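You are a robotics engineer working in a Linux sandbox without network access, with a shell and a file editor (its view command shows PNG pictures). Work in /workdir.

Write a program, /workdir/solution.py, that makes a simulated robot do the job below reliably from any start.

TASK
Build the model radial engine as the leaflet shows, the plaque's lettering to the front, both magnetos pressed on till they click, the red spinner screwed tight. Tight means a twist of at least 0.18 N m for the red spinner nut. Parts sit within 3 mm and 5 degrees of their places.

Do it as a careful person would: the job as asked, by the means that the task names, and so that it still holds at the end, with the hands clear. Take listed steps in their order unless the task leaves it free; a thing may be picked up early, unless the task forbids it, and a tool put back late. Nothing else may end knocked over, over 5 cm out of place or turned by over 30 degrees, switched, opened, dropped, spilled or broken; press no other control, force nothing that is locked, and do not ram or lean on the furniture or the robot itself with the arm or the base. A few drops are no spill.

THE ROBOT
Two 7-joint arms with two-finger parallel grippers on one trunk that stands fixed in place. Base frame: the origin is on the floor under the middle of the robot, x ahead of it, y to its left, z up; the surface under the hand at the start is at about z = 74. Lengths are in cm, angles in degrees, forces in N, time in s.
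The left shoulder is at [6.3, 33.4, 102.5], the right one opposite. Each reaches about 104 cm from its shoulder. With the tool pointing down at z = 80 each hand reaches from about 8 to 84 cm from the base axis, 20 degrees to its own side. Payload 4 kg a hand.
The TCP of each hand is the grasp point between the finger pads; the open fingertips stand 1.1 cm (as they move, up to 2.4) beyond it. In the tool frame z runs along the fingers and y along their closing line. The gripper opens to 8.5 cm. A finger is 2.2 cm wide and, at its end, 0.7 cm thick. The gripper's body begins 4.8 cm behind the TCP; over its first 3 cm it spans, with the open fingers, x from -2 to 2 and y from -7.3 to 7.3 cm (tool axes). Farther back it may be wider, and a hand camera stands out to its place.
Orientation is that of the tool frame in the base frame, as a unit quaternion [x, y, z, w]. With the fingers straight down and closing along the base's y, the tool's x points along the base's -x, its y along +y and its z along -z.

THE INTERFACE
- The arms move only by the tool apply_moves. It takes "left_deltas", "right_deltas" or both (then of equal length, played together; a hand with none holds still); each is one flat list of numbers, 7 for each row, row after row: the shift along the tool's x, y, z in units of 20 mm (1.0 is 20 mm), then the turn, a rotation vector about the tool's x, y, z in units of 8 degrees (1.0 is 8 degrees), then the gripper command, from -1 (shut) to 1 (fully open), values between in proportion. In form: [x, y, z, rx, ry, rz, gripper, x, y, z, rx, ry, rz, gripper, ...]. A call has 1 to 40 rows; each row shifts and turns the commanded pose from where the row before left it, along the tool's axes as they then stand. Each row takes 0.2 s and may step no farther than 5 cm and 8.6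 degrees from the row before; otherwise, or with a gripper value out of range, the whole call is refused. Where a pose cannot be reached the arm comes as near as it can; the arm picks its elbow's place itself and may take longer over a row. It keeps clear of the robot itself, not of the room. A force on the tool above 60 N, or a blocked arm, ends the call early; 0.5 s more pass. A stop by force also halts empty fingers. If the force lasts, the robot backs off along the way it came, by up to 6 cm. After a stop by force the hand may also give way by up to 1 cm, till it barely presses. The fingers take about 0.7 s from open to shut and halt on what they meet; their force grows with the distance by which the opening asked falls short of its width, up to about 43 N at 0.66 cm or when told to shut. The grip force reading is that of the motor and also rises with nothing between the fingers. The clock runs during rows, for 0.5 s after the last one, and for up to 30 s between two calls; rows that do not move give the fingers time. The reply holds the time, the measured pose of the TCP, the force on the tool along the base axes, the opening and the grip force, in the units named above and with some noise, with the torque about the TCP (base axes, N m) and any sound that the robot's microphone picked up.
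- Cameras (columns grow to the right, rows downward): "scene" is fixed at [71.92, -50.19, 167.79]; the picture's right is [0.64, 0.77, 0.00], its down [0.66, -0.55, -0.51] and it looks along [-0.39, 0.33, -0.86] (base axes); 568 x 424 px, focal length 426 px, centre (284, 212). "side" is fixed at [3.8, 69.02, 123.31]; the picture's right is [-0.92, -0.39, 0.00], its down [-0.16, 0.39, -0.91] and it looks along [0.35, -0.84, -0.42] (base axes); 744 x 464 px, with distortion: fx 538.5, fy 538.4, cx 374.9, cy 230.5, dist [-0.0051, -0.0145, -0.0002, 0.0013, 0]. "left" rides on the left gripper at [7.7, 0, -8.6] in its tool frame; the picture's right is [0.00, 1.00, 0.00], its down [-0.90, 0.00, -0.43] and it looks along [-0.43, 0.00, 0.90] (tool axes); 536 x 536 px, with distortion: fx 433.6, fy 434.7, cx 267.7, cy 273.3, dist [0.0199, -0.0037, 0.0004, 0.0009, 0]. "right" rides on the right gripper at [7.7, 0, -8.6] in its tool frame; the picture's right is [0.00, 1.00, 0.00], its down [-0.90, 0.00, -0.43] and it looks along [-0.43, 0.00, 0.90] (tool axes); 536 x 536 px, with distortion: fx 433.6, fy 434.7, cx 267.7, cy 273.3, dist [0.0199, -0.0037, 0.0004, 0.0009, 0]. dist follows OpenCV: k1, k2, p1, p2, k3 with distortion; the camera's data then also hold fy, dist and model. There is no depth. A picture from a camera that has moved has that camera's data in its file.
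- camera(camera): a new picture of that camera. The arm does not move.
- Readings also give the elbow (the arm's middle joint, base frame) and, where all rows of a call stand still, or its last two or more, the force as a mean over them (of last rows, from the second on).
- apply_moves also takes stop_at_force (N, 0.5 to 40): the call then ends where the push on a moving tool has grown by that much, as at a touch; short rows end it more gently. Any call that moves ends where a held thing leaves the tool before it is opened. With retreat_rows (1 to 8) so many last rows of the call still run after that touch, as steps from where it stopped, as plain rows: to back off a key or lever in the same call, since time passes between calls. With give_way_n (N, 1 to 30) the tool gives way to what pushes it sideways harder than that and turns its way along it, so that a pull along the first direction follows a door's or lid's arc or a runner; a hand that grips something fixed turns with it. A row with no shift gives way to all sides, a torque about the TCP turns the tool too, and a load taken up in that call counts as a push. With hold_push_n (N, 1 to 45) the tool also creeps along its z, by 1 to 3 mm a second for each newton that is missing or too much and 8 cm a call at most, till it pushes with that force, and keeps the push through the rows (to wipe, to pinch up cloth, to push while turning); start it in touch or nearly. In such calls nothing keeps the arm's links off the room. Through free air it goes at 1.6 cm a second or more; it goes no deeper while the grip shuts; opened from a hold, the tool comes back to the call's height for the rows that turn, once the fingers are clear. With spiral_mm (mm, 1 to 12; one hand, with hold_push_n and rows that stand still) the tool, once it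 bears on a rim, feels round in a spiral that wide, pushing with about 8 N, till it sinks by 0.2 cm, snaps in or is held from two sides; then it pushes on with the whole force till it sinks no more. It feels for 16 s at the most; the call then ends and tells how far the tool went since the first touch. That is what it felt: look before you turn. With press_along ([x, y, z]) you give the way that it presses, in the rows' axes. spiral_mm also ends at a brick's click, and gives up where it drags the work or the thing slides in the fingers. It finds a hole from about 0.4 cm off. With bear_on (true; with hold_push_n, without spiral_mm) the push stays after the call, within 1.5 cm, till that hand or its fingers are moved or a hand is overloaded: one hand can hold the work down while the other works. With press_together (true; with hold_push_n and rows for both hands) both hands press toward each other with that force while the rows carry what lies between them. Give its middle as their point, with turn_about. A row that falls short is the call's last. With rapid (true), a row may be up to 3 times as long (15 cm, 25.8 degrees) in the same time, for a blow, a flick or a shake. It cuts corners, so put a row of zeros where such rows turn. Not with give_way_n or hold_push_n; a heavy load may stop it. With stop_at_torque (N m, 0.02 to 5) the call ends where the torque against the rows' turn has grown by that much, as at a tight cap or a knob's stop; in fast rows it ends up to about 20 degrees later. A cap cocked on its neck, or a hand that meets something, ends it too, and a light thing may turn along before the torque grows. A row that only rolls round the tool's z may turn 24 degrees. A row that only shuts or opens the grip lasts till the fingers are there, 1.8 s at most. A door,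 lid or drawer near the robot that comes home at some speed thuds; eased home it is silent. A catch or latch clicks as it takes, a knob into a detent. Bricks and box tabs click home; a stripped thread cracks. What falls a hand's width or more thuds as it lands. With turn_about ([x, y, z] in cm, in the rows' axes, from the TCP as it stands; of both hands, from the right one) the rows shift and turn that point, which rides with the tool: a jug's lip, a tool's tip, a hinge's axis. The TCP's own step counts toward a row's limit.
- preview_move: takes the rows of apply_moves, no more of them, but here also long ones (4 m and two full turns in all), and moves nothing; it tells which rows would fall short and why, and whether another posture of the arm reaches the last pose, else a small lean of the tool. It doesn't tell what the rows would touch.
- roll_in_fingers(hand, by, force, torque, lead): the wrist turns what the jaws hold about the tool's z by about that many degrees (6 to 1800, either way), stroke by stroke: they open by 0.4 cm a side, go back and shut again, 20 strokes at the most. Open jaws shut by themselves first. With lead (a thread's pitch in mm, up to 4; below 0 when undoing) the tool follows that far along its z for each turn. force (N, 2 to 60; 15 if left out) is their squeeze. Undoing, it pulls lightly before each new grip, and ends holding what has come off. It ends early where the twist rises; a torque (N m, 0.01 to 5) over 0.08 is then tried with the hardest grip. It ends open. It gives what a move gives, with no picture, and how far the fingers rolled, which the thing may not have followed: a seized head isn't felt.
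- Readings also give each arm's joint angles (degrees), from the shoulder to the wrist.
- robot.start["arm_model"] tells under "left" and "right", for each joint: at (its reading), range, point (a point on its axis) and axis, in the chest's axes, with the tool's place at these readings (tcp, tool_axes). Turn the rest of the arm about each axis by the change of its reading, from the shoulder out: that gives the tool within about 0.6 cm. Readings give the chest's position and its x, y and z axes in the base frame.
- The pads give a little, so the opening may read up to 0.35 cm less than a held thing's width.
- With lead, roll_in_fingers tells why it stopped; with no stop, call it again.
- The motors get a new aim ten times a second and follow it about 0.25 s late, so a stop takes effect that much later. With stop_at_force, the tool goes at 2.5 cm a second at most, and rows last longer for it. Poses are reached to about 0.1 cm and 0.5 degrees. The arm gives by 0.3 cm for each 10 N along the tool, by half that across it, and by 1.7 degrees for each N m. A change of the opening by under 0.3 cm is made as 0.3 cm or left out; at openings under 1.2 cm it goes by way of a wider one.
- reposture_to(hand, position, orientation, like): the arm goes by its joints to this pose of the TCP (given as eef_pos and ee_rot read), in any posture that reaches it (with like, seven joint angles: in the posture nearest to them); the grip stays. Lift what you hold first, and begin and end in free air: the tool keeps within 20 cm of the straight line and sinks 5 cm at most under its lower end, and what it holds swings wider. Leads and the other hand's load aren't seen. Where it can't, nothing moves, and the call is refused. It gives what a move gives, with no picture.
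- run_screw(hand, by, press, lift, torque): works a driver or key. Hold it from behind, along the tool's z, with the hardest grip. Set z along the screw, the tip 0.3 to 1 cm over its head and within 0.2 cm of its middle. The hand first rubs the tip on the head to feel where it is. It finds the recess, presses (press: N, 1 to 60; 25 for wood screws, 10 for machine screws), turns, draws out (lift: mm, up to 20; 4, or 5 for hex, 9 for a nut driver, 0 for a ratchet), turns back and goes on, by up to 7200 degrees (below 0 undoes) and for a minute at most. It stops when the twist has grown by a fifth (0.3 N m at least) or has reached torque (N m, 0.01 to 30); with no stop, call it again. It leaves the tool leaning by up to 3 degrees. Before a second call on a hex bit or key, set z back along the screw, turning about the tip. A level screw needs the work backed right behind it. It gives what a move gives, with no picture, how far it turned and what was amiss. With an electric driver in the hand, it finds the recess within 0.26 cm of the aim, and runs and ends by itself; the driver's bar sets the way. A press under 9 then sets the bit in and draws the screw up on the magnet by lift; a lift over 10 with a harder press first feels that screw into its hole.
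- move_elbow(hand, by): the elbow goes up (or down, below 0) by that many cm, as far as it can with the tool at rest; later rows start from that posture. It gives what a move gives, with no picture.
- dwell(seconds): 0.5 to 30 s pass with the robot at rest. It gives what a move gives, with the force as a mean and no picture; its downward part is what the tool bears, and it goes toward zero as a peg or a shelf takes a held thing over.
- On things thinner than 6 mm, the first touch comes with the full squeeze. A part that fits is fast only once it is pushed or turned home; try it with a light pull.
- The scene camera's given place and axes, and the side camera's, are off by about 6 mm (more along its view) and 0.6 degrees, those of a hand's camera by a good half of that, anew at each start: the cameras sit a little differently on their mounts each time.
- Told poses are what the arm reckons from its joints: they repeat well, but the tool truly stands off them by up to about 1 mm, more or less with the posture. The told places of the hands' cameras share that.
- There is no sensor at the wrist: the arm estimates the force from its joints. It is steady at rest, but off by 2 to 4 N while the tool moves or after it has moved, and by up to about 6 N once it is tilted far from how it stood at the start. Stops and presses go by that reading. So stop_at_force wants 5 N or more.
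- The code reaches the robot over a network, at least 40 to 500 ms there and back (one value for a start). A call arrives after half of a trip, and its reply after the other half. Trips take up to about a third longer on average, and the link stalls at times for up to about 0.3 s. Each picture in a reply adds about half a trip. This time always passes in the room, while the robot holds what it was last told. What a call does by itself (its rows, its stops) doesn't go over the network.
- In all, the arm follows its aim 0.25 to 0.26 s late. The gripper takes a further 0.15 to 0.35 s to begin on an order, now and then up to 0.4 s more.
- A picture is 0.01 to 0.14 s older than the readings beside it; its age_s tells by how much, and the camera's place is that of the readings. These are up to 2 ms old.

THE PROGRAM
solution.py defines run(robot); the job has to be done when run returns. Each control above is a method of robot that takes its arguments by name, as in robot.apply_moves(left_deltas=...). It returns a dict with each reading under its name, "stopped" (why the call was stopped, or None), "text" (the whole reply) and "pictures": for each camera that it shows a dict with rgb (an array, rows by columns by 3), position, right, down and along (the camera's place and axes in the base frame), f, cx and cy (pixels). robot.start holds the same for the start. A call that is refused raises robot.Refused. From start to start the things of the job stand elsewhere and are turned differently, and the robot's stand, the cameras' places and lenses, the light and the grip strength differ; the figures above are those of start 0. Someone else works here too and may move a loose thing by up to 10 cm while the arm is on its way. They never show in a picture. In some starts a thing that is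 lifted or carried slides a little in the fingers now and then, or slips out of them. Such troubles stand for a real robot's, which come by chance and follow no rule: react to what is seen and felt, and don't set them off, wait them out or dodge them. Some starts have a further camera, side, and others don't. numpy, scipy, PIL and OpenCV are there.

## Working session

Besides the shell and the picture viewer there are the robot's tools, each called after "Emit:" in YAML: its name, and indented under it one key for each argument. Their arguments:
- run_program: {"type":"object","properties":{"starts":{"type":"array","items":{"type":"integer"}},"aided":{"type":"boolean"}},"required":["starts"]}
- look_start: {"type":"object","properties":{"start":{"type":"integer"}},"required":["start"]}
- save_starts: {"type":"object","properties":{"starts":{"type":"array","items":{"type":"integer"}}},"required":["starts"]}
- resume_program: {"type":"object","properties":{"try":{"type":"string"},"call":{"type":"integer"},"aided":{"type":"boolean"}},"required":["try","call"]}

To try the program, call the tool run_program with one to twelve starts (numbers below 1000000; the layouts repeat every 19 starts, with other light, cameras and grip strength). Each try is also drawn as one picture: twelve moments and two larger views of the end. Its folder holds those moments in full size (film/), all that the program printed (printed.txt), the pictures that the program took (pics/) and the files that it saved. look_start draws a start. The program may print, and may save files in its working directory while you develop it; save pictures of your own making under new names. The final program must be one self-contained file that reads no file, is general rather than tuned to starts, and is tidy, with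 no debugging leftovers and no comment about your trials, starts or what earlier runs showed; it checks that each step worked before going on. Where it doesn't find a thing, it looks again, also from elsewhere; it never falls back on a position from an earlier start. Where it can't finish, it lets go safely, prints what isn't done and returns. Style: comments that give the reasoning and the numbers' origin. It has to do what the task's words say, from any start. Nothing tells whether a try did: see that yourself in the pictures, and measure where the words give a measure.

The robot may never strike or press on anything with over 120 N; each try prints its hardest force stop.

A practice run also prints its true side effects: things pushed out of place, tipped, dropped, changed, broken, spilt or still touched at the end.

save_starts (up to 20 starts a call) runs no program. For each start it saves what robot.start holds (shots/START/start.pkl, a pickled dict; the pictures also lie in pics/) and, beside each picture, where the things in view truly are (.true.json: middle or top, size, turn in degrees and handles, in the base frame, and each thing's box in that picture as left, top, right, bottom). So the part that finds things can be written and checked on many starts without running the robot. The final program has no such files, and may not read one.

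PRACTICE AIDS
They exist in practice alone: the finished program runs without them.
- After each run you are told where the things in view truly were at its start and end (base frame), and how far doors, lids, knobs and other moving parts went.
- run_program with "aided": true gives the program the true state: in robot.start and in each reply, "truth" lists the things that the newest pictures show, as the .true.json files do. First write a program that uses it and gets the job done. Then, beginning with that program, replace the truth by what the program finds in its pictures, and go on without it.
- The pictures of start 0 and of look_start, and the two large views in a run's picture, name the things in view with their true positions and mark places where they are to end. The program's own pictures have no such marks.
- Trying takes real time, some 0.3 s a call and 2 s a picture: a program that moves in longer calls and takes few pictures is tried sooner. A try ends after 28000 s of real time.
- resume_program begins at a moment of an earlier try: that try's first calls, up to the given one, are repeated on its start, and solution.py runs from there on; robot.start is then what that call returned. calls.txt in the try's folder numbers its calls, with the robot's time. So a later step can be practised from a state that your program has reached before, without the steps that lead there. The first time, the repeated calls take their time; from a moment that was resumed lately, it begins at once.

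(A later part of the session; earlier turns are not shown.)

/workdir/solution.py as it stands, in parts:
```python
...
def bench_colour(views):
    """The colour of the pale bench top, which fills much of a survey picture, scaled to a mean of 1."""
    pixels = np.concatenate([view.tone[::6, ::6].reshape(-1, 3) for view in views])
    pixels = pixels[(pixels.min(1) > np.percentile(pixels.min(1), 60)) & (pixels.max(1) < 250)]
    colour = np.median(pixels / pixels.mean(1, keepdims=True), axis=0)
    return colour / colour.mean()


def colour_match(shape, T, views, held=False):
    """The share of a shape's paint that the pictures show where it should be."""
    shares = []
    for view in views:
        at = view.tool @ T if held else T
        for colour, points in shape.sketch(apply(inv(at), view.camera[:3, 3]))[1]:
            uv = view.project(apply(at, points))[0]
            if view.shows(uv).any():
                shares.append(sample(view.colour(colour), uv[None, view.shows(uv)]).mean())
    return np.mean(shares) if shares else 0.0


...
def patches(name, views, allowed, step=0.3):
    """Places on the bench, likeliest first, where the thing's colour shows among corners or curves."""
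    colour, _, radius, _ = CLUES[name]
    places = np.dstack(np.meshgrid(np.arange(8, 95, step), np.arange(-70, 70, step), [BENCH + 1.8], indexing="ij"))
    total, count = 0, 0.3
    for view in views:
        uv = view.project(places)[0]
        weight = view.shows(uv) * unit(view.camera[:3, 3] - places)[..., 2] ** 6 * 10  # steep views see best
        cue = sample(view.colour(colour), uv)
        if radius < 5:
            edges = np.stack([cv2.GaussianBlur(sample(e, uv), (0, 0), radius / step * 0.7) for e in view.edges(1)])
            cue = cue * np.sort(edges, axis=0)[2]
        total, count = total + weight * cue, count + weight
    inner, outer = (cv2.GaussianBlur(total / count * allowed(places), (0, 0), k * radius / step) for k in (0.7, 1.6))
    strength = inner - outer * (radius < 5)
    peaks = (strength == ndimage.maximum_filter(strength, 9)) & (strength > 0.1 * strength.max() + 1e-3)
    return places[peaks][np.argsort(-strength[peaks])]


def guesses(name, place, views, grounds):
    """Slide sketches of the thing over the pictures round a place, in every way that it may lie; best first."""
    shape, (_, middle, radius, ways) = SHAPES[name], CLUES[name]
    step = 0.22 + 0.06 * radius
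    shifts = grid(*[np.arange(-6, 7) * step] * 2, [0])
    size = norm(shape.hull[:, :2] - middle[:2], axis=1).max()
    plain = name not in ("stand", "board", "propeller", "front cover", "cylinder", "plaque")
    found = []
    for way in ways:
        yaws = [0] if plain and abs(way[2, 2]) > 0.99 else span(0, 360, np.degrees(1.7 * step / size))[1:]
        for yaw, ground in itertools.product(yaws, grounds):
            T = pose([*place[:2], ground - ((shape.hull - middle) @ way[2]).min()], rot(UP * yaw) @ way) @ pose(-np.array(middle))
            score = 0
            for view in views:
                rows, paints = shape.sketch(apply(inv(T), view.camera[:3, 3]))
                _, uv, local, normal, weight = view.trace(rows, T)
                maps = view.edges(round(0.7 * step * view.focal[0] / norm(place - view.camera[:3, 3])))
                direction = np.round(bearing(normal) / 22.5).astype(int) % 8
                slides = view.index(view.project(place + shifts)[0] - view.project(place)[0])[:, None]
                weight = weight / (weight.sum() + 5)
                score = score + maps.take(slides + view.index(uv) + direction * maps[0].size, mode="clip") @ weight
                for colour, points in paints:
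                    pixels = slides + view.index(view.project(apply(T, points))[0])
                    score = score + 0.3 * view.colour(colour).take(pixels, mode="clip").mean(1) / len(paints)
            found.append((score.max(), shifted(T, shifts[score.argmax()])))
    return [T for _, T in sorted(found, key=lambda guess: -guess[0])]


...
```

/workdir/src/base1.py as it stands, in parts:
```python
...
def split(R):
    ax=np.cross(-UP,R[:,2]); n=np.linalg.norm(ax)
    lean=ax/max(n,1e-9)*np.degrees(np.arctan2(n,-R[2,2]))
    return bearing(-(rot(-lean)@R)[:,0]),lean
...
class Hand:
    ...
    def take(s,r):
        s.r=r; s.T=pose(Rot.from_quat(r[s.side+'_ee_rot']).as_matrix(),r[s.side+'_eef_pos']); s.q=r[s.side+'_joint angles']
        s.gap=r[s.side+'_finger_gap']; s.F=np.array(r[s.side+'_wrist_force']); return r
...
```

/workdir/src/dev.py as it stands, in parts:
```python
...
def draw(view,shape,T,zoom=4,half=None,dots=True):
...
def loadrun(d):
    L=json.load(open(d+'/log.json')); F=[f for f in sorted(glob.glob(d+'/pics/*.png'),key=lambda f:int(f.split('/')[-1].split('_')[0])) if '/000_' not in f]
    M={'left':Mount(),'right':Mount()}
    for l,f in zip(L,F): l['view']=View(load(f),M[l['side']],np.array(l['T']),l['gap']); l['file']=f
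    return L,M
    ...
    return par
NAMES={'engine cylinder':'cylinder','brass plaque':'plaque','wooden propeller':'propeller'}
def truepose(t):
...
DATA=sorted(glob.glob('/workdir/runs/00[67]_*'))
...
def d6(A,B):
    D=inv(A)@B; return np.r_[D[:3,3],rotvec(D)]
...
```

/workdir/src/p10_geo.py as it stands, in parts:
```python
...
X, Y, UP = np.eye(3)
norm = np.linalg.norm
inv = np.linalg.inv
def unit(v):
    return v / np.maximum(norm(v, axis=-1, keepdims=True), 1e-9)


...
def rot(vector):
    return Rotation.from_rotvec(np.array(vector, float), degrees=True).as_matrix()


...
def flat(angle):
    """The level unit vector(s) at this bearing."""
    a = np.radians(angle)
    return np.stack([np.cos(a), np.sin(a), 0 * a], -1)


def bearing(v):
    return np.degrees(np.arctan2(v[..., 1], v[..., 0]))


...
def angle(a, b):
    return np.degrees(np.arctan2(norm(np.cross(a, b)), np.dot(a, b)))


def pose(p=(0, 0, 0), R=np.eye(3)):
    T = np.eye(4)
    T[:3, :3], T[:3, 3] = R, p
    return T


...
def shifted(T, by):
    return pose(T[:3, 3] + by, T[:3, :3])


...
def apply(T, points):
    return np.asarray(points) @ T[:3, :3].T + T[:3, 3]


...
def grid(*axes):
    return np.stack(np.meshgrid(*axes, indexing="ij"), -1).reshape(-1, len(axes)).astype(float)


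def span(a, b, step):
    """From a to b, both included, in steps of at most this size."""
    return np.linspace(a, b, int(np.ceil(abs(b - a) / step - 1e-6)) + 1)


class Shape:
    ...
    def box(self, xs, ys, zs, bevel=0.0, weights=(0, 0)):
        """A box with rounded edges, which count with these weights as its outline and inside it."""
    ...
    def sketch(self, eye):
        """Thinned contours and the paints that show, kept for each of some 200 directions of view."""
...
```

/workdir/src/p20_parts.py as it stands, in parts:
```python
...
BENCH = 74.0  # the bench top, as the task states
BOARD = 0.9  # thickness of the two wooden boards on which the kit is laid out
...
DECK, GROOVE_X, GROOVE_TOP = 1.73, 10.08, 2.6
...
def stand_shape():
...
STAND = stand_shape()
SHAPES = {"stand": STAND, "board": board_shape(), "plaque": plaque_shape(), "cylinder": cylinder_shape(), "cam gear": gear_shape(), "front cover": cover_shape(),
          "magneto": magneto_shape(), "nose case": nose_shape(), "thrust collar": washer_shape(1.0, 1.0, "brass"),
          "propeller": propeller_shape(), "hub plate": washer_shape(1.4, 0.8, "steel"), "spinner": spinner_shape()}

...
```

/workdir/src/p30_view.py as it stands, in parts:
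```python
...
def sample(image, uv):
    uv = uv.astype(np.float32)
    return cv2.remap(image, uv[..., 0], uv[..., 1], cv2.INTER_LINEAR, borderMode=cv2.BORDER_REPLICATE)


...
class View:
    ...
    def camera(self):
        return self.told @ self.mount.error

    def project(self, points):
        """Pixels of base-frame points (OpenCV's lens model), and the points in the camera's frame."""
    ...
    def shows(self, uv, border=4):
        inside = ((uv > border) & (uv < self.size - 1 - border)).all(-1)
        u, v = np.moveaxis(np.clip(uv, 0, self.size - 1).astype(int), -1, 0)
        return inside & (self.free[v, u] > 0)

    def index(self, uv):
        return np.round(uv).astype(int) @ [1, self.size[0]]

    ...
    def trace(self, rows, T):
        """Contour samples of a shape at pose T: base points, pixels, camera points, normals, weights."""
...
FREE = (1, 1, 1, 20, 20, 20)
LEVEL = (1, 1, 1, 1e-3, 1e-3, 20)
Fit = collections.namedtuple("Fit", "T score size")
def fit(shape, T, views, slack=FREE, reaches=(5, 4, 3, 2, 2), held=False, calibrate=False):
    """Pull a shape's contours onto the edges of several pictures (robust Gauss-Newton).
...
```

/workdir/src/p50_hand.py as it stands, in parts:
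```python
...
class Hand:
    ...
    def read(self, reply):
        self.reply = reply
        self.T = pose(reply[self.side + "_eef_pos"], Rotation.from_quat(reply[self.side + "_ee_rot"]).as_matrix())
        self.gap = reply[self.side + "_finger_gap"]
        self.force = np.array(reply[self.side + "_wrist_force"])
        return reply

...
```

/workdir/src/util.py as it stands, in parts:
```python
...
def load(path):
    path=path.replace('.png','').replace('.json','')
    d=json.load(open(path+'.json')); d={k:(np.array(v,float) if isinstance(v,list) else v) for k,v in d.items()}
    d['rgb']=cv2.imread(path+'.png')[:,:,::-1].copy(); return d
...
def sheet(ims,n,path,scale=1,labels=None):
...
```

View /workdir/v/a.png

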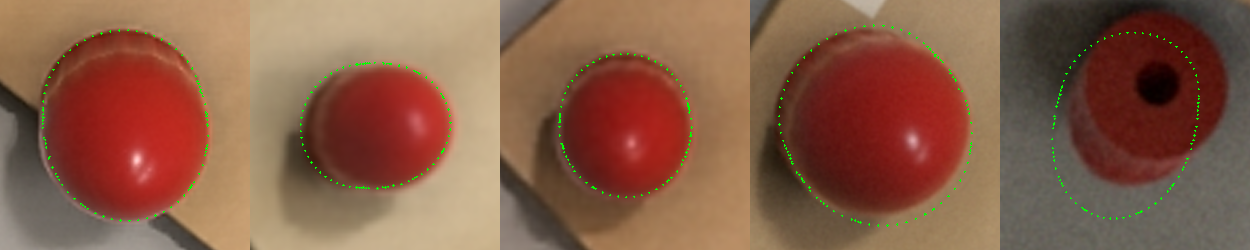

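```bash
cd /workdir; cat > src/p40_find.py <<'E'

# ---------------------------------------------------------------------------
# Finding things whose place is not known
# ---------------------------------------------------------------------------

def rests(rolls, pitches=(0,)):
    return [rot(Y * pitch) @ rot(X * roll) for roll in rolls for pitch in pitches]


WASHER_RESTS = rests((0, 18, 36, 65, 90))  # flat, leaning on a board's edge, on its side
ROUND_RESTS = WASHER_RESTS + rests((107, 155, 180))
# For each thing: the colour that betrays it, the middle and radius of that patch, and the ways it may lie.
# Plainer things come later, when the others can no longer be taken for them.
CLUES = {"stand": ("walnut", (2.4, 0, DECK), 7, rests([0])),
         "board": ("wood", (0, 0, BOARD), 11, rests([0])),
         "propeller": ("brown", (0, 0, 0.7), 1.4, rests((0, -30, 30))),
         "front cover": ("slate", (0, 0, 1.8), 3, rests((0, 180, -10, 10)) + rests([0], (-10, 10))),
         "spinner": ("red", (0, 0, 1.4), 1.3, ROUND_RESTS + rests((122, 138))),
         "cylinder": ("black", (2, 0, 0), 1.3, rests(range(0, 360, 45), (0, -18, 18)) + rests([0], [-90])),
         "magneto": ("maroon", (0, 0, 1.8), 0.8, ROUND_RESTS),
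         "cam gear": ("brass", (0, 0, 0.7), 1.8, ROUND_RESTS),
         "plaque": ("brass", (0, 0, 1.4), 1.8, rests([0], (0, 90, -90))),
         "thrust collar": ("brass", (0, 0, 0.5), 1, WASHER_RESTS),
         "nose case": ("steel", (0, 0, 1.5), 1.3, ROUND_RESTS),
         "hub plate": ("steel", (0, 0, 0.5), 1.3, WASHER_RESTS)}
ROUND = ("spinner", "magneto", "cam gear", "thrust collar", "nose case", "hub plate")
SURE = 0.27  # true matches score 0.35 to 0.8, false ones less than 0.25


def bench_colour(views):
    """The colour of the pale bench top, which fills much of a survey picture, scaled to a mean of 1."""
    pixels = np.concatenate([view.tone[::6, ::6].reshape(-1, 3) for view in views])
    pixels = pixels[(pixels.min(1) > np.percentile(pixels.min(1), 60)) & (pixels.max(1) < 250)]
    colour = np.median(np.r_[pixels / pixels.mean(1, keepdims=True), [np.ones(3)]], axis=0)
    return colour / colour.mean()


def front_edge(views):
    """The x at which the dark floor ends and the bench begins."""
    xs = np.arange(8, 60, 0.25)
    places = grid(xs, np.arange(-45, 45), [BENCH]).reshape(len(xs), -1, 3)
    dark, seen = 1.0, 1.0
    for view in views:
        uv = view.project(places)[0]
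        dark, seen = dark + (sample(view.colour("black"), uv) * view.shows(uv)).sum(1), seen + view.shows(uv).sum(1)
    return xs[np.argmin((dark / seen)[4:] - (dark / seen)[:-4]) + 2]


def colour_match(shape, T, views, held=False):
    """The share of a shape's paint that the pictures show where it should be."""
    shares = []
    for view in views:
        at = view.tool @ T if held else T
        for colour, points in shape.sketch(apply(inv(at), view.camera[:3, 3]))[1]:
            uv = view.project(apply(at, points))[0]
            if view.shows(uv).any():
                shares.append(sample(view.colour(colour), uv[None, view.shows(uv)]).mean())
    return np.mean(shares) if shares else 0.0


def best_fit(shape, guesses, views, slack=FREE, reaches=(6, 5, 4, 3, 2, 2), held=False, likely=lambda T: 1):
    """The best of the fits from several guesses, scored by its edges and colours together.

    Of two that score alike, the one that accounts for more edges is the better.
    """
    fits = [fit(shape, T, views, slack, reaches, held) for T in guesses]
    fits = [Fit(T, share * likely(T) * min(1, 0.4 + colour_match(shape, T, views, held)), size) for T, share, size in fits]
    return max(fits, key=lambda found: found.score * found.size ** 0.35)


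def patches(name, views, allowed, step=0.3):
    """Places on the bench, likeliest first, where the thing's colour shows among corners or curves."""
    colour, _, radius, _ = CLUES[name]
    places = np.dstack(np.meshgrid(np.arange(8, 95, step), np.arange(-75, 70, step), [BENCH + 1.8], indexing="ij"))
    total, count = 0, 0.3
    for view in views:
        uv = view.project(places)[0]
        weight = view.shows(uv) * unit(view.camera[:3, 3] - places)[..., 2] ** 6 * 10  # steep views see best
        cue = sample(view.colour(colour), uv)
        if radius < 5:
            edges = np.stack([cv2.GaussianBlur(sample(e, uv), (0, 0), radius / step * 0.7) for e in view.edges(1)])
            cue = cue * np.sort(edges, axis=0)[2]
        total, count = total + weight * cue, count + weight
    inner, outer = (cv2.GaussianBlur(total / count * allowed(places), (0, 0), k * radius / step) for k in (0.7, 1.6))
    strength = inner - outer * (radius < 5)
    peaks = (strength == ndimage.maximum_filter(strength, 9)) & (strength > 0.1 * strength.max() + 1e-3)
    return places[peaks][np.argsort(-strength[peaks])]


def guesses(name, shape, place, views, grounds):
    """Slide sketches of the thing over the pictures round a place, in every way that it may lie; best first."""
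    _, middle, radius, ways = CLUES[name]
    step = 0.22 + 0.06 * radius
    shifts = grid(*[np.arange(-6, 7) * step] * 2, [0])
    size = norm(shape.hull[:, :2] - middle[:2], axis=1).max()
    slides = [view.index(view.project(place + shifts)[0] - view.project(place)[0])[:, None] for view in views]
    found = []
    for way in ways:
        yaws = [0] if name in ROUND and abs(way[2, 2]) > 0.99 else span(0, 360, np.degrees(1.7 * step / size))[1:]
        for yaw, ground in itertools.product(yaws, grounds):
            T = pose([*place[:2], ground - ((shape.hull - middle) @ way[2]).min()], rot(UP * yaw) @ way) @ pose(-np.array(middle))
            score = 0.03 * len(views) * (way[2, 2] > 0.999)  # most things stand upright
            for view, slide in zip(views, slides):
                rows, paints = shape.sketch(apply(inv(T), view.camera[:3, 3]))
                _, uv, _, normal, weight = view.trace(rows, T)
                maps = view.edges(round(0.7 * step * view.focal[0] / norm(place - view.camera[:3, 3])))
                direction = np.round(bearing(normal) / 22.5).astype(int) % 8
                score = score + maps.take(slide + view.index(uv) + direction * maps[0].size, mode="clip") @ weight / (weight.sum() + 5)
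                for colour, points in paints:
                    pixels = slide + view.index(view.project(apply(T, points))[0])
                    score = score + 0.3 * view.colour(colour).take(pixels, mode="clip").mean(1) / len(paints)
            found.append((score.max(), shifted(T, shifts[score.argmax()])))
    return [T for _, T in sorted(found, key=lambda guess: -guess[0])]


class Thing:
    def __init__(self, name, T, shape=None):
        self.name, self.T, self.shape = name, T, shape or SHAPES[name]

    @property
    def middle(self):
        return apply(self.T, self.shape.middle)

    @property
    def tilt(self):
        return angle(self.T[:3, 2], UP)

    def distance(self, points):
        return self.shape.distance_at(self.T, points)


class Bench:
    """What is known of the bench and of the things on it."""

    def __init__(self, front):
        self.front = front
        self.stand = Thing("stand", None, stand_shape())  # its shape takes in each part that is fitted
        self.boards, self.fixtures, self.loose = [], [], []
        self.needed = collections.Counter(STEPS)

    def ground(self, points):
        """The height of the bench, board or stand's deck under each point."""
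        level = points * [1, 1, 0] + UP * (BENCH + BOARD / 2)
        heights = [(board.distance(level) < 0) * BOARD for board in self.boards]
        return BENCH + np.max(heights + [(STAND.distance_at(self.stand.T, level) < 0) * DECK], axis=0)

    def height(self, shape, T):
        """How far the shape's lowest point is over the ground."""
        points = apply(T, shape.hull)
        inward = points + 0.25 * unit(apply(T, shape.middle) - points)  # it may touch the side of a board
        return (points[:, 2] - self.ground(inward)).min()

    def room(self, points, but=None):
        """Each point's distance from the nearest thing."""
        return np.min([thing.distance(points) for thing in [self.stand, *self.fixtures, *self.loose] if thing is not but], axis=0)

    def beyond(self, points):
        """How far each point is behind, to the left of and to the right of the boards."""
        corners = np.concatenate([apply(board.T, board.shape.hull) for board in self.boards])
        return points[..., 0] - corners[:, 0].max(), points[..., 1] - corners[:, 1].max(), corners[:, 1].min() - points[..., 1]

    def seeing(self, place, radius, views):
        """The three nearest views that show the place with this much around it."""
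        def distance(view):
            return norm(view.camera[:3, 3] - place)

        def hidden(view):
            return radius < 5 and self.stand.distance(np.linspace(place + UP, view.camera[:3, 3], 80)).min() < -0.1
        return sorted((view for view in views if not hidden(view) and
                       view.shows(view.project(place)[0], min(radius * view.focal[0] / distance(view), 90))), key=distance)[:3]

    def find_big(self, name, shape, views, most_views):
        """Fits of the stand or a board, best first."""
        fits = []
        for place in patches(name, views, lambda places: places[..., 0] > self.front + 1)[:4]:
            seeing = self.seeing(place, 11, views)[:most_views]
            if seeing:
                fits.append(best_fit(shape, guesses(name, shape, place, seeing, [BENCH])[:8], seeing, LEVEL, (9, 7, 5, 4, 3, 2, 2)))
        return sorted(fits, key=lambda found: -found.score)

    def identify(self, name, place, views, but=None):
        """The best fit of a part round this place; it should rest on the ground, and outside the other things."""
        shape = SHAPES[name]

        def likely(T):
            core = apply(T, (shape.hull + shape.middle) / 2)
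            return (0.6 + 0.4 / (1 + (self.height(shape, T) / 0.45) ** 4)) * (self.room(core, but).min() > 0)
        grounds = np.unique(self.ground(place + flat(np.arange(0, 360, 45.0)) * 2.5))
        return best_fit(shape, guesses(name, shape, place, views, grounds)[:8], views, likely=likely)

    def find_missing(self, views, stray):
        """Add the parts that are needed and not yet known, up to this far behind the boards."""
        def allowed(places):
            behind, left, right = self.beyond(places)
            return (places[..., 0] > self.front) & (behind < stray) & (np.maximum(left, right) < stray + 6) & (self.room(places) > 0.6)
        for name in CLUES:
            missing = self.needed[name] - sum(thing.name == name for thing in self.loose)
            places = patches(name, views, allowed)[:missing + 4] if missing > 0 else []
            sights = [(place, self.seeing(place, 2.5, views)) for place in places]
            fits = [self.identify(name, place, seeing) for place, seeing in sights if seeing]
            self.debug = getattr(self, "debug", {}); self.debug[name] = fits
            for T, score, _ in sorted(fits, key=lambda found: -found.score * found.size ** 0.35):
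                thing = Thing(name, T)
                if missing and score > SURE and self.room(thing.middle[None])[0] > 0.5:
                    self.loose.append(thing)
                    missing -= 1
E
python3 - <<'E'
import glob
def sub(p,a,b):
    p='/workdir/src/'+p; p=glob.glob(p+'*')[0]; s=open(p).read(); assert s.count(a)==1,(p,a,s.count(a)); open(p,'w').write(s.replace(a,b))
sub('p10','''        back, middle = inv(T), apply(T, other.middle)
''','')
sub('p10','''
        def solid(points):
            distance = norm(points - middle, axis=-1) - other.radius
            near = distance < 2
            distance[near] = other.distance(apply(back, points[near]))
            return distance
        self.solids.append(solid)
''','''        self.solids.append(lambda points: other.distance_at(T, points))
''')
sub('p10','''    def dots(self''','''    def distance_at(self, T, points):
        """The same for the shape at pose T; from 2 cm on, it is the distance from its bounding box."""
        local = apply(inv(T), points)
        distance = np.maximum(self.hull.min(0) - local, local - self.hull.max(0)).max(-1)
        near = distance < 2
        if near.any():
            distance[near] = self.distance(local[near])
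        return distance

    def dots(self''')
sub('p30','LEVEL = (1, 1, 1, 1e-3','LEVEL = (1, 1, 0.02, 1e-3')
sub('p20','STAND = stand_shape()','''# The leaflet's order.
STEPS = ["plaque", *["cylinder"] * 7, "cam gear", "front cover", "magneto", "magneto", "nose case", "thrust collar",
         "propeller", "hub plate", "spinner"]
STAND = stand_shape()''')
sub('p20','s.box([-15, 15], [-13, 13]','s.box([-14.95, 14.95], [-12.95, 12.95]')
E
cat > /tmp/f.py <<'E'
exec(open('/workdir/src/dev.py').read())
cal=pickle.load(open('/tmp/cal.pkl','rb'))
for d in [DATA[int(a)] for a in sys.argv[1:]]:
    L,M=loadrun(d); t0=time.time()
    for s in M: M[s].white=cal[d][s][1]
    V=[l['view'] for l in L if l['tag']=='survey']; truth=L[-1]['truth']; o=[d[-2:]]
    b=Bench(front_edge(V)); o.append(str(b.front))
    r=b.find_big('stand',STAND,V,1); o.append('stand %s %s'%(d6(cal[d]['right'][2][0],r[0][0])[[0,1,5]].round(1),[round(float(x[1]),2) for x in r]))
    for s in M: M[s].error=cal[d][s][0]
    b.stand.T=S=cal[d]['right'][2][0]
    B=b.find_big('board',SHAPES['board'],V,3); o.append('board %s'%[(round(float(x[1]),2),round(float(x[0][2,3]),2)) for x in B]); b.boards=[Thing('board',x.T) for x in B[:2]]
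    b.find_missing(V,2); res=[]
    for n in list(CLUES)[2:]:
        c=b.needed[n]; r=sorted(b.debug[n],key=lambda f:-f.score*f.size**.35); sh=SHAPES[n]
        tc=[t['centre'] for t in truth if NAMES.get(t['name'],t['name'])==n]
        o.append(n.split()[0]+' '+' '.join('%.2f%s%s'%(sc,'*' if tc and norm(apply(T,sh.middle)-tc,axis=1).min()<.45 else '','/%d'%angle(T[:3,2],UP) if angle(T[:3,2],UP)>9 and sc>.25 else '') for T,sc,_ in r[:c+1]))
        res+=[(n,T,sc) for T,sc,_ in r[:c]]
    o.append('TRUE tilts %s'%[(t['name'][-6:],t['tilt']) for t in truth if t['tilt']>9])
    pickle.dump((S,[x.T for x in b.boards],res),open('/tmp/found_%s.pkl'%d[-2:],'wb'))
    print('; '.join(o),int(time.time()-t0),flush=True)
E
export OMP_NUM_THREADS=1; python3 /tmp/f.py 0 1 2 3 4 > /tmp/a.txt 2>&1 & python3 /tmp/f.py 5 6 7 8 9 > /tmp/b.txt 2>&1; wait; cat /tmp/a.txt /tmp/b.txt
```

```text
20; 20.0; stand [ 6.5 -6.6  2.6] [0.5, 0.07, 0.07]; board [(0.68, 74.01), (0.64, 74.01)]; propeller 0.48* 0.10; front 0.59* 0.00; spinner 0.47; cylinder 0.50* 0.58* 0.55* 0.53* 0.52* 0.51* 0.46*/84 0.12; magneto 0.55 0.53* 0.04; cam 0.40* 0.22; plaque 0.59* 0.58*; thrust 0.64*/9 0.11; nose 0.59* 0.33/159; hub 0.57*/9 0.17; TRUE tilts [('linder', 102), ('linder', 14)] 60
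24; 29.5; stand [0.  0.4 0.5] [0.64, 0.08, 0.06]; board [(0.61, 73.99), (0.59, 74.0)]; propeller 0.57* 0.07; front 0.63*; spinner 0.73; cylinder 0.53* 0.52* 0.41* 0.43*/91 0.37/20 0.43*/174 0.36/89 0.19; magneto 0.58* 0.56; cam 0.48* 0.17; plaque 0.41* 0.15; thrust 0.49*/41 0.00; nose 0.67* 0.31/98; hub 0.62* 0.45/88; TRUE tilts [('linder', 95), ('linder', 180), ('linder', 101), ('collar', 38)] 63
28; 39.75; stand [-0.5 -0.2  0.2] [0.65]; board [(0.65, 74.02), (0.61, 74.01)]; propeller 0.32 0.07; front 0.61* 0.00; spinner 0.52; cylinder 0.50*/13 0.44* 0.45*/93 0.46* 0.34* 0.37* 0.43* 0.09; magneto 0.43 0.42*; cam 0.35*/12 0.24; plaque 0.36 0.34*; thrust 0.36* 0.26/54; nose 0.43/10 0.25; hub 0.51*/23 0.34/86; TRUE tilts [('linder', 14), ('linder', 90), (' plate', 20)] 66
19; 19.75; stand [-0.6  0.2 -0.3] [0.37]; board [(0.65, 74.0), (0.62, 74.01)]; propeller 0.56* 0.10; front 0.77*; spinner 0.56/21; cylinder 0.46* 0.46* 0.44* 0.45* 0.43* 0.35*/91 0.38* 0.12; magneto 0.61* 0.60; cam 0.53*/162 0.17; plaque 0.54* 0.17; thrust 0.67* 0.24; nose 0.68* 0.38/11; hub 0.62* 0.35/85; TRUE tilts [('linder', 90)] 61
21; 19.75; stand [ 0.1 -0.4 -0.3] [0.6, 0.07]; board [(0.63, 74.01), (0.53, 73.99)]; propeller 0.31*/18 0.11; front 0.65*; spinner 0.67; cylinder 0.50* 0.52* 0.50* 0.58*/21 0.45* 0.43* 0.38 0.19*; magneto 0.55* 0.46; cam 0.44*/13 0.18; plaque 0.50* 0.15; thrust 0.57*/9 0.12; nose 0.57* 0.29/173; hub 0.52* 0.47/92; TRUE tilts [('linder', 22), ('peller', 35)] 58
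29; 25.0; stand [-0.3 -0.5 -0.1] [0.34, 0.08, 0.07]; board [(0.66, 74.0), (0.58, 74.03)]; propeller 0.56* 0.09; front 0.64*; spinner 0.71; cylinder 0.50* 0.48* 0.52* 0.46* 0.45* 0.42*/102 0.17* 0.15; magneto 0.55* 0.53; cam 0.45* 0.18; plaque 0.57* 0.07; thrust 0.51*/91 0.00; nose 0.63* 0.30; hub 0.55*/9 0.44/91; TRUE tilts [('linder', 90), ('linder', 102), ('collar', 90)] 72
30; 30.0; stand [-0.4  0.1  0.1] [0.46, 0.07, 0.07]; board [(0.74, 73.98), (0.58, 74.0)]; propeller 0.50* 0.09; front 0.66*; spinner 0.61; cylinder 0.56* 0.49* 0.52* 0.47* 0.52* 0.45*/17 0.52* 0.28/90; magneto 0.55* 0.49; cam 0.35* 0.17; plaque 0.63* 0.13; thrust 0.39*/93 0.00; nose 0.55* 0.32/175; hub 0.63* 0.41/66; TRUE tilts [('linder', 15), ('collar', 90)] 67
31; 30.0; stand [-0.4  0.6 -0.3] [0.59, 0.08, 0.08]; board [(0.62, 74.01), (0.54, 74.0)]; propeller 0.42/9 0.08; front 0.75*; spinner 0.65; cylinder 0.47* 0.46* 0.49* 0.41* 0.40*/89 0.39* 0.39* 0.17; magneto 0.68 0.56*; cam 0.47* 0.18; plaque 0.54* 0.12; thrust 0.58* 0.00; nose 0.66* 0.27/13; hub 0.58*/43 0.40/89; TRUE tilts [('linder', 90), ('peller', 10), (' plate', 39)] 75
34; 25.0; stand [ 0.2  0.2 -0. ] [0.47, 0.05]; board [(0.65, 73.99), (0.61, 74.0)]; propeller 0.43* 0.09; front 0.56*; spinner 0.60; cylinder 0.50* 0.55*/28 0.54* 0.52* 0.51* 0.47* 0.45*/140 0.24*; magneto 0.43 0.47*; cam 0.39* 0.18; plaque 0.61* 0.13; thrust 0.45*/48 0.00; nose 0.52* 0.31/153; hub 0.52* 0.44/88; TRUE tilts [('linder', 30), ('linder', 138), ('collar', 40)] 62
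36; 29.5; stand [ 0.   0.4 -0.6] [0.47, 0.07, 0.06]; board [(0.72, 73.98), (0.61, 74.01)]; propeller 0.44* 0.08; front 0.61*; spinner 0.42/26; cylinder 0.53* 0.49* 0.49* 0.54* 0.52* 0.49* 0.41*/91 0.18; magneto 0.55 0.46*; cam 0.40* 0.26/73; plaque 0.50* 0.14; thrust 0.49*/42 0.00; nose 0.50* 0.24; hub 0.47* 0.41/89; TRUE tilts [('linder', 90), ('collar', 35)] 62
```

```bash
cd /workdir; cat > /tmp/g.py <<'E'
exec(open('/workdir/src/dev.py').read())
cal=pickle.load(open('/tmp/cal.pkl','rb'))
def setup(i):
    d=DATA[i]; L,M=loadrun(d)
    for s in M: M[s].white=cal[d][s][1]; M[s].error=cal[d][s][0]
    V=[l['view'] for l in L if l['tag']=='survey']; S,B,res=pickle.load(open('/tmp/found_%s.pkl'%d[-2:],'rb'))
    b=Bench(front_edge(V)); b.stand.T=S; b.boards=[Thing('board',x) for x in B]; b.loose=[Thing(n,T) for n,T,sc in res if sc>SURE]
    return b,V,L,res
E
cat > /tmp/t.py <<'E'
exec(open('/tmp/g.py').read())
ims=[];lab=[]
for i,n,k in ((4,'hub plate',1),(8,'hub plate',1),(5,'cylinder',6),(4,'cylinder',6),(9,'spinner',0),(2,'plaque',0),(3,'spinner',0),(1,'cylinder',6)):
    b,V,L,res=setup(i); b.loose=[t for t in b.loose if t.name!=n]; b.needed=collections.Counter({n:b.needed[n]}); b.find_missing(V,2)
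    f=sorted(b.debug[n],key=lambda f:-f.score*f.size**.35)[k]; c=apply(f.T,SHAPES[n].middle); see=b.seeing(c,2.5,V); print(i,n,c,f.score,len(see),b.height(SHAPES[n],f.T),[t for t in L[-1]['truth'] if norm(t['centre']-c)<2.5])
    for v in (see*2)[:2]: ims.append(draw(v,SHAPES[n],f.T,250)); lab.append('%d %s'%(i,n))
sheet(ims,4,'/workdir/v/a.png',labels=lab)
E
OMP_NUM_THREADS=1 python3 /tmp/t.py
```

```text
4 hub plate [25.881 34.607 76.353] 0.4650038599101495 2 0.035859156483098786 []
8 hub plate [30.829 29.777 76.395] 0.4438258509221849 2 0.08844431968616107 []
5 cylinder [63.341 27.613 75.322] 0.40169756813894447 2 0.012062154444521411 [{'name': 'engine cylinder', 'centre': [63.2, 27.6, 75.3], 'size': [6.0, 2.6, 2.7], 'yaw': -85.0, 'tilt': 90, 'foot_top_z': [73.8, 76.7]}]
4 cylinder [26.033 40.069 75.771] 0.38331791203475446 1 -0.6943782075242808 [{'name': 'engine cylinder', 'centre': [26.1, 40.0, 76.3], 'size': [6.0, 2.6, 2.7], 'yaw': 131.0, 'tilt': 0, 'foot_top_z': [74.9, 77.6]}]
9 spinner [ 42.773 -43.735  75.836] 0.41717367029848934 2 -0.19906653516886763 []
2 plaque [67.265 14.299 76.552] 0.35950754082000846 3 0.23401289268274184 [{'name': 'brass plaque', 'centre': [67.6, 14.5, 76.2], 'size': [5.6, 0.3, 2.7], 'yaw': -90.0, 'tilt': 0, 'foot_top_z': [74.9, 77.6]}]
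3 spinner [ 26.714 -43.355  77.032] 0.5604004285444075 1 0.14782443499537123 []
1 cylinder [32.465 43.747 75.5  ] 0.36261153848984795 1 -0.08924802560854062 [{'name': 'engine cylinder', 'centre': [32.9, 43.6, 75.8], 'size': [6.0, 2.6, 2.7], 'yaw': 44.0, 'tilt': 101, 'foot_top_z': [73.7, 77.8]}]
```

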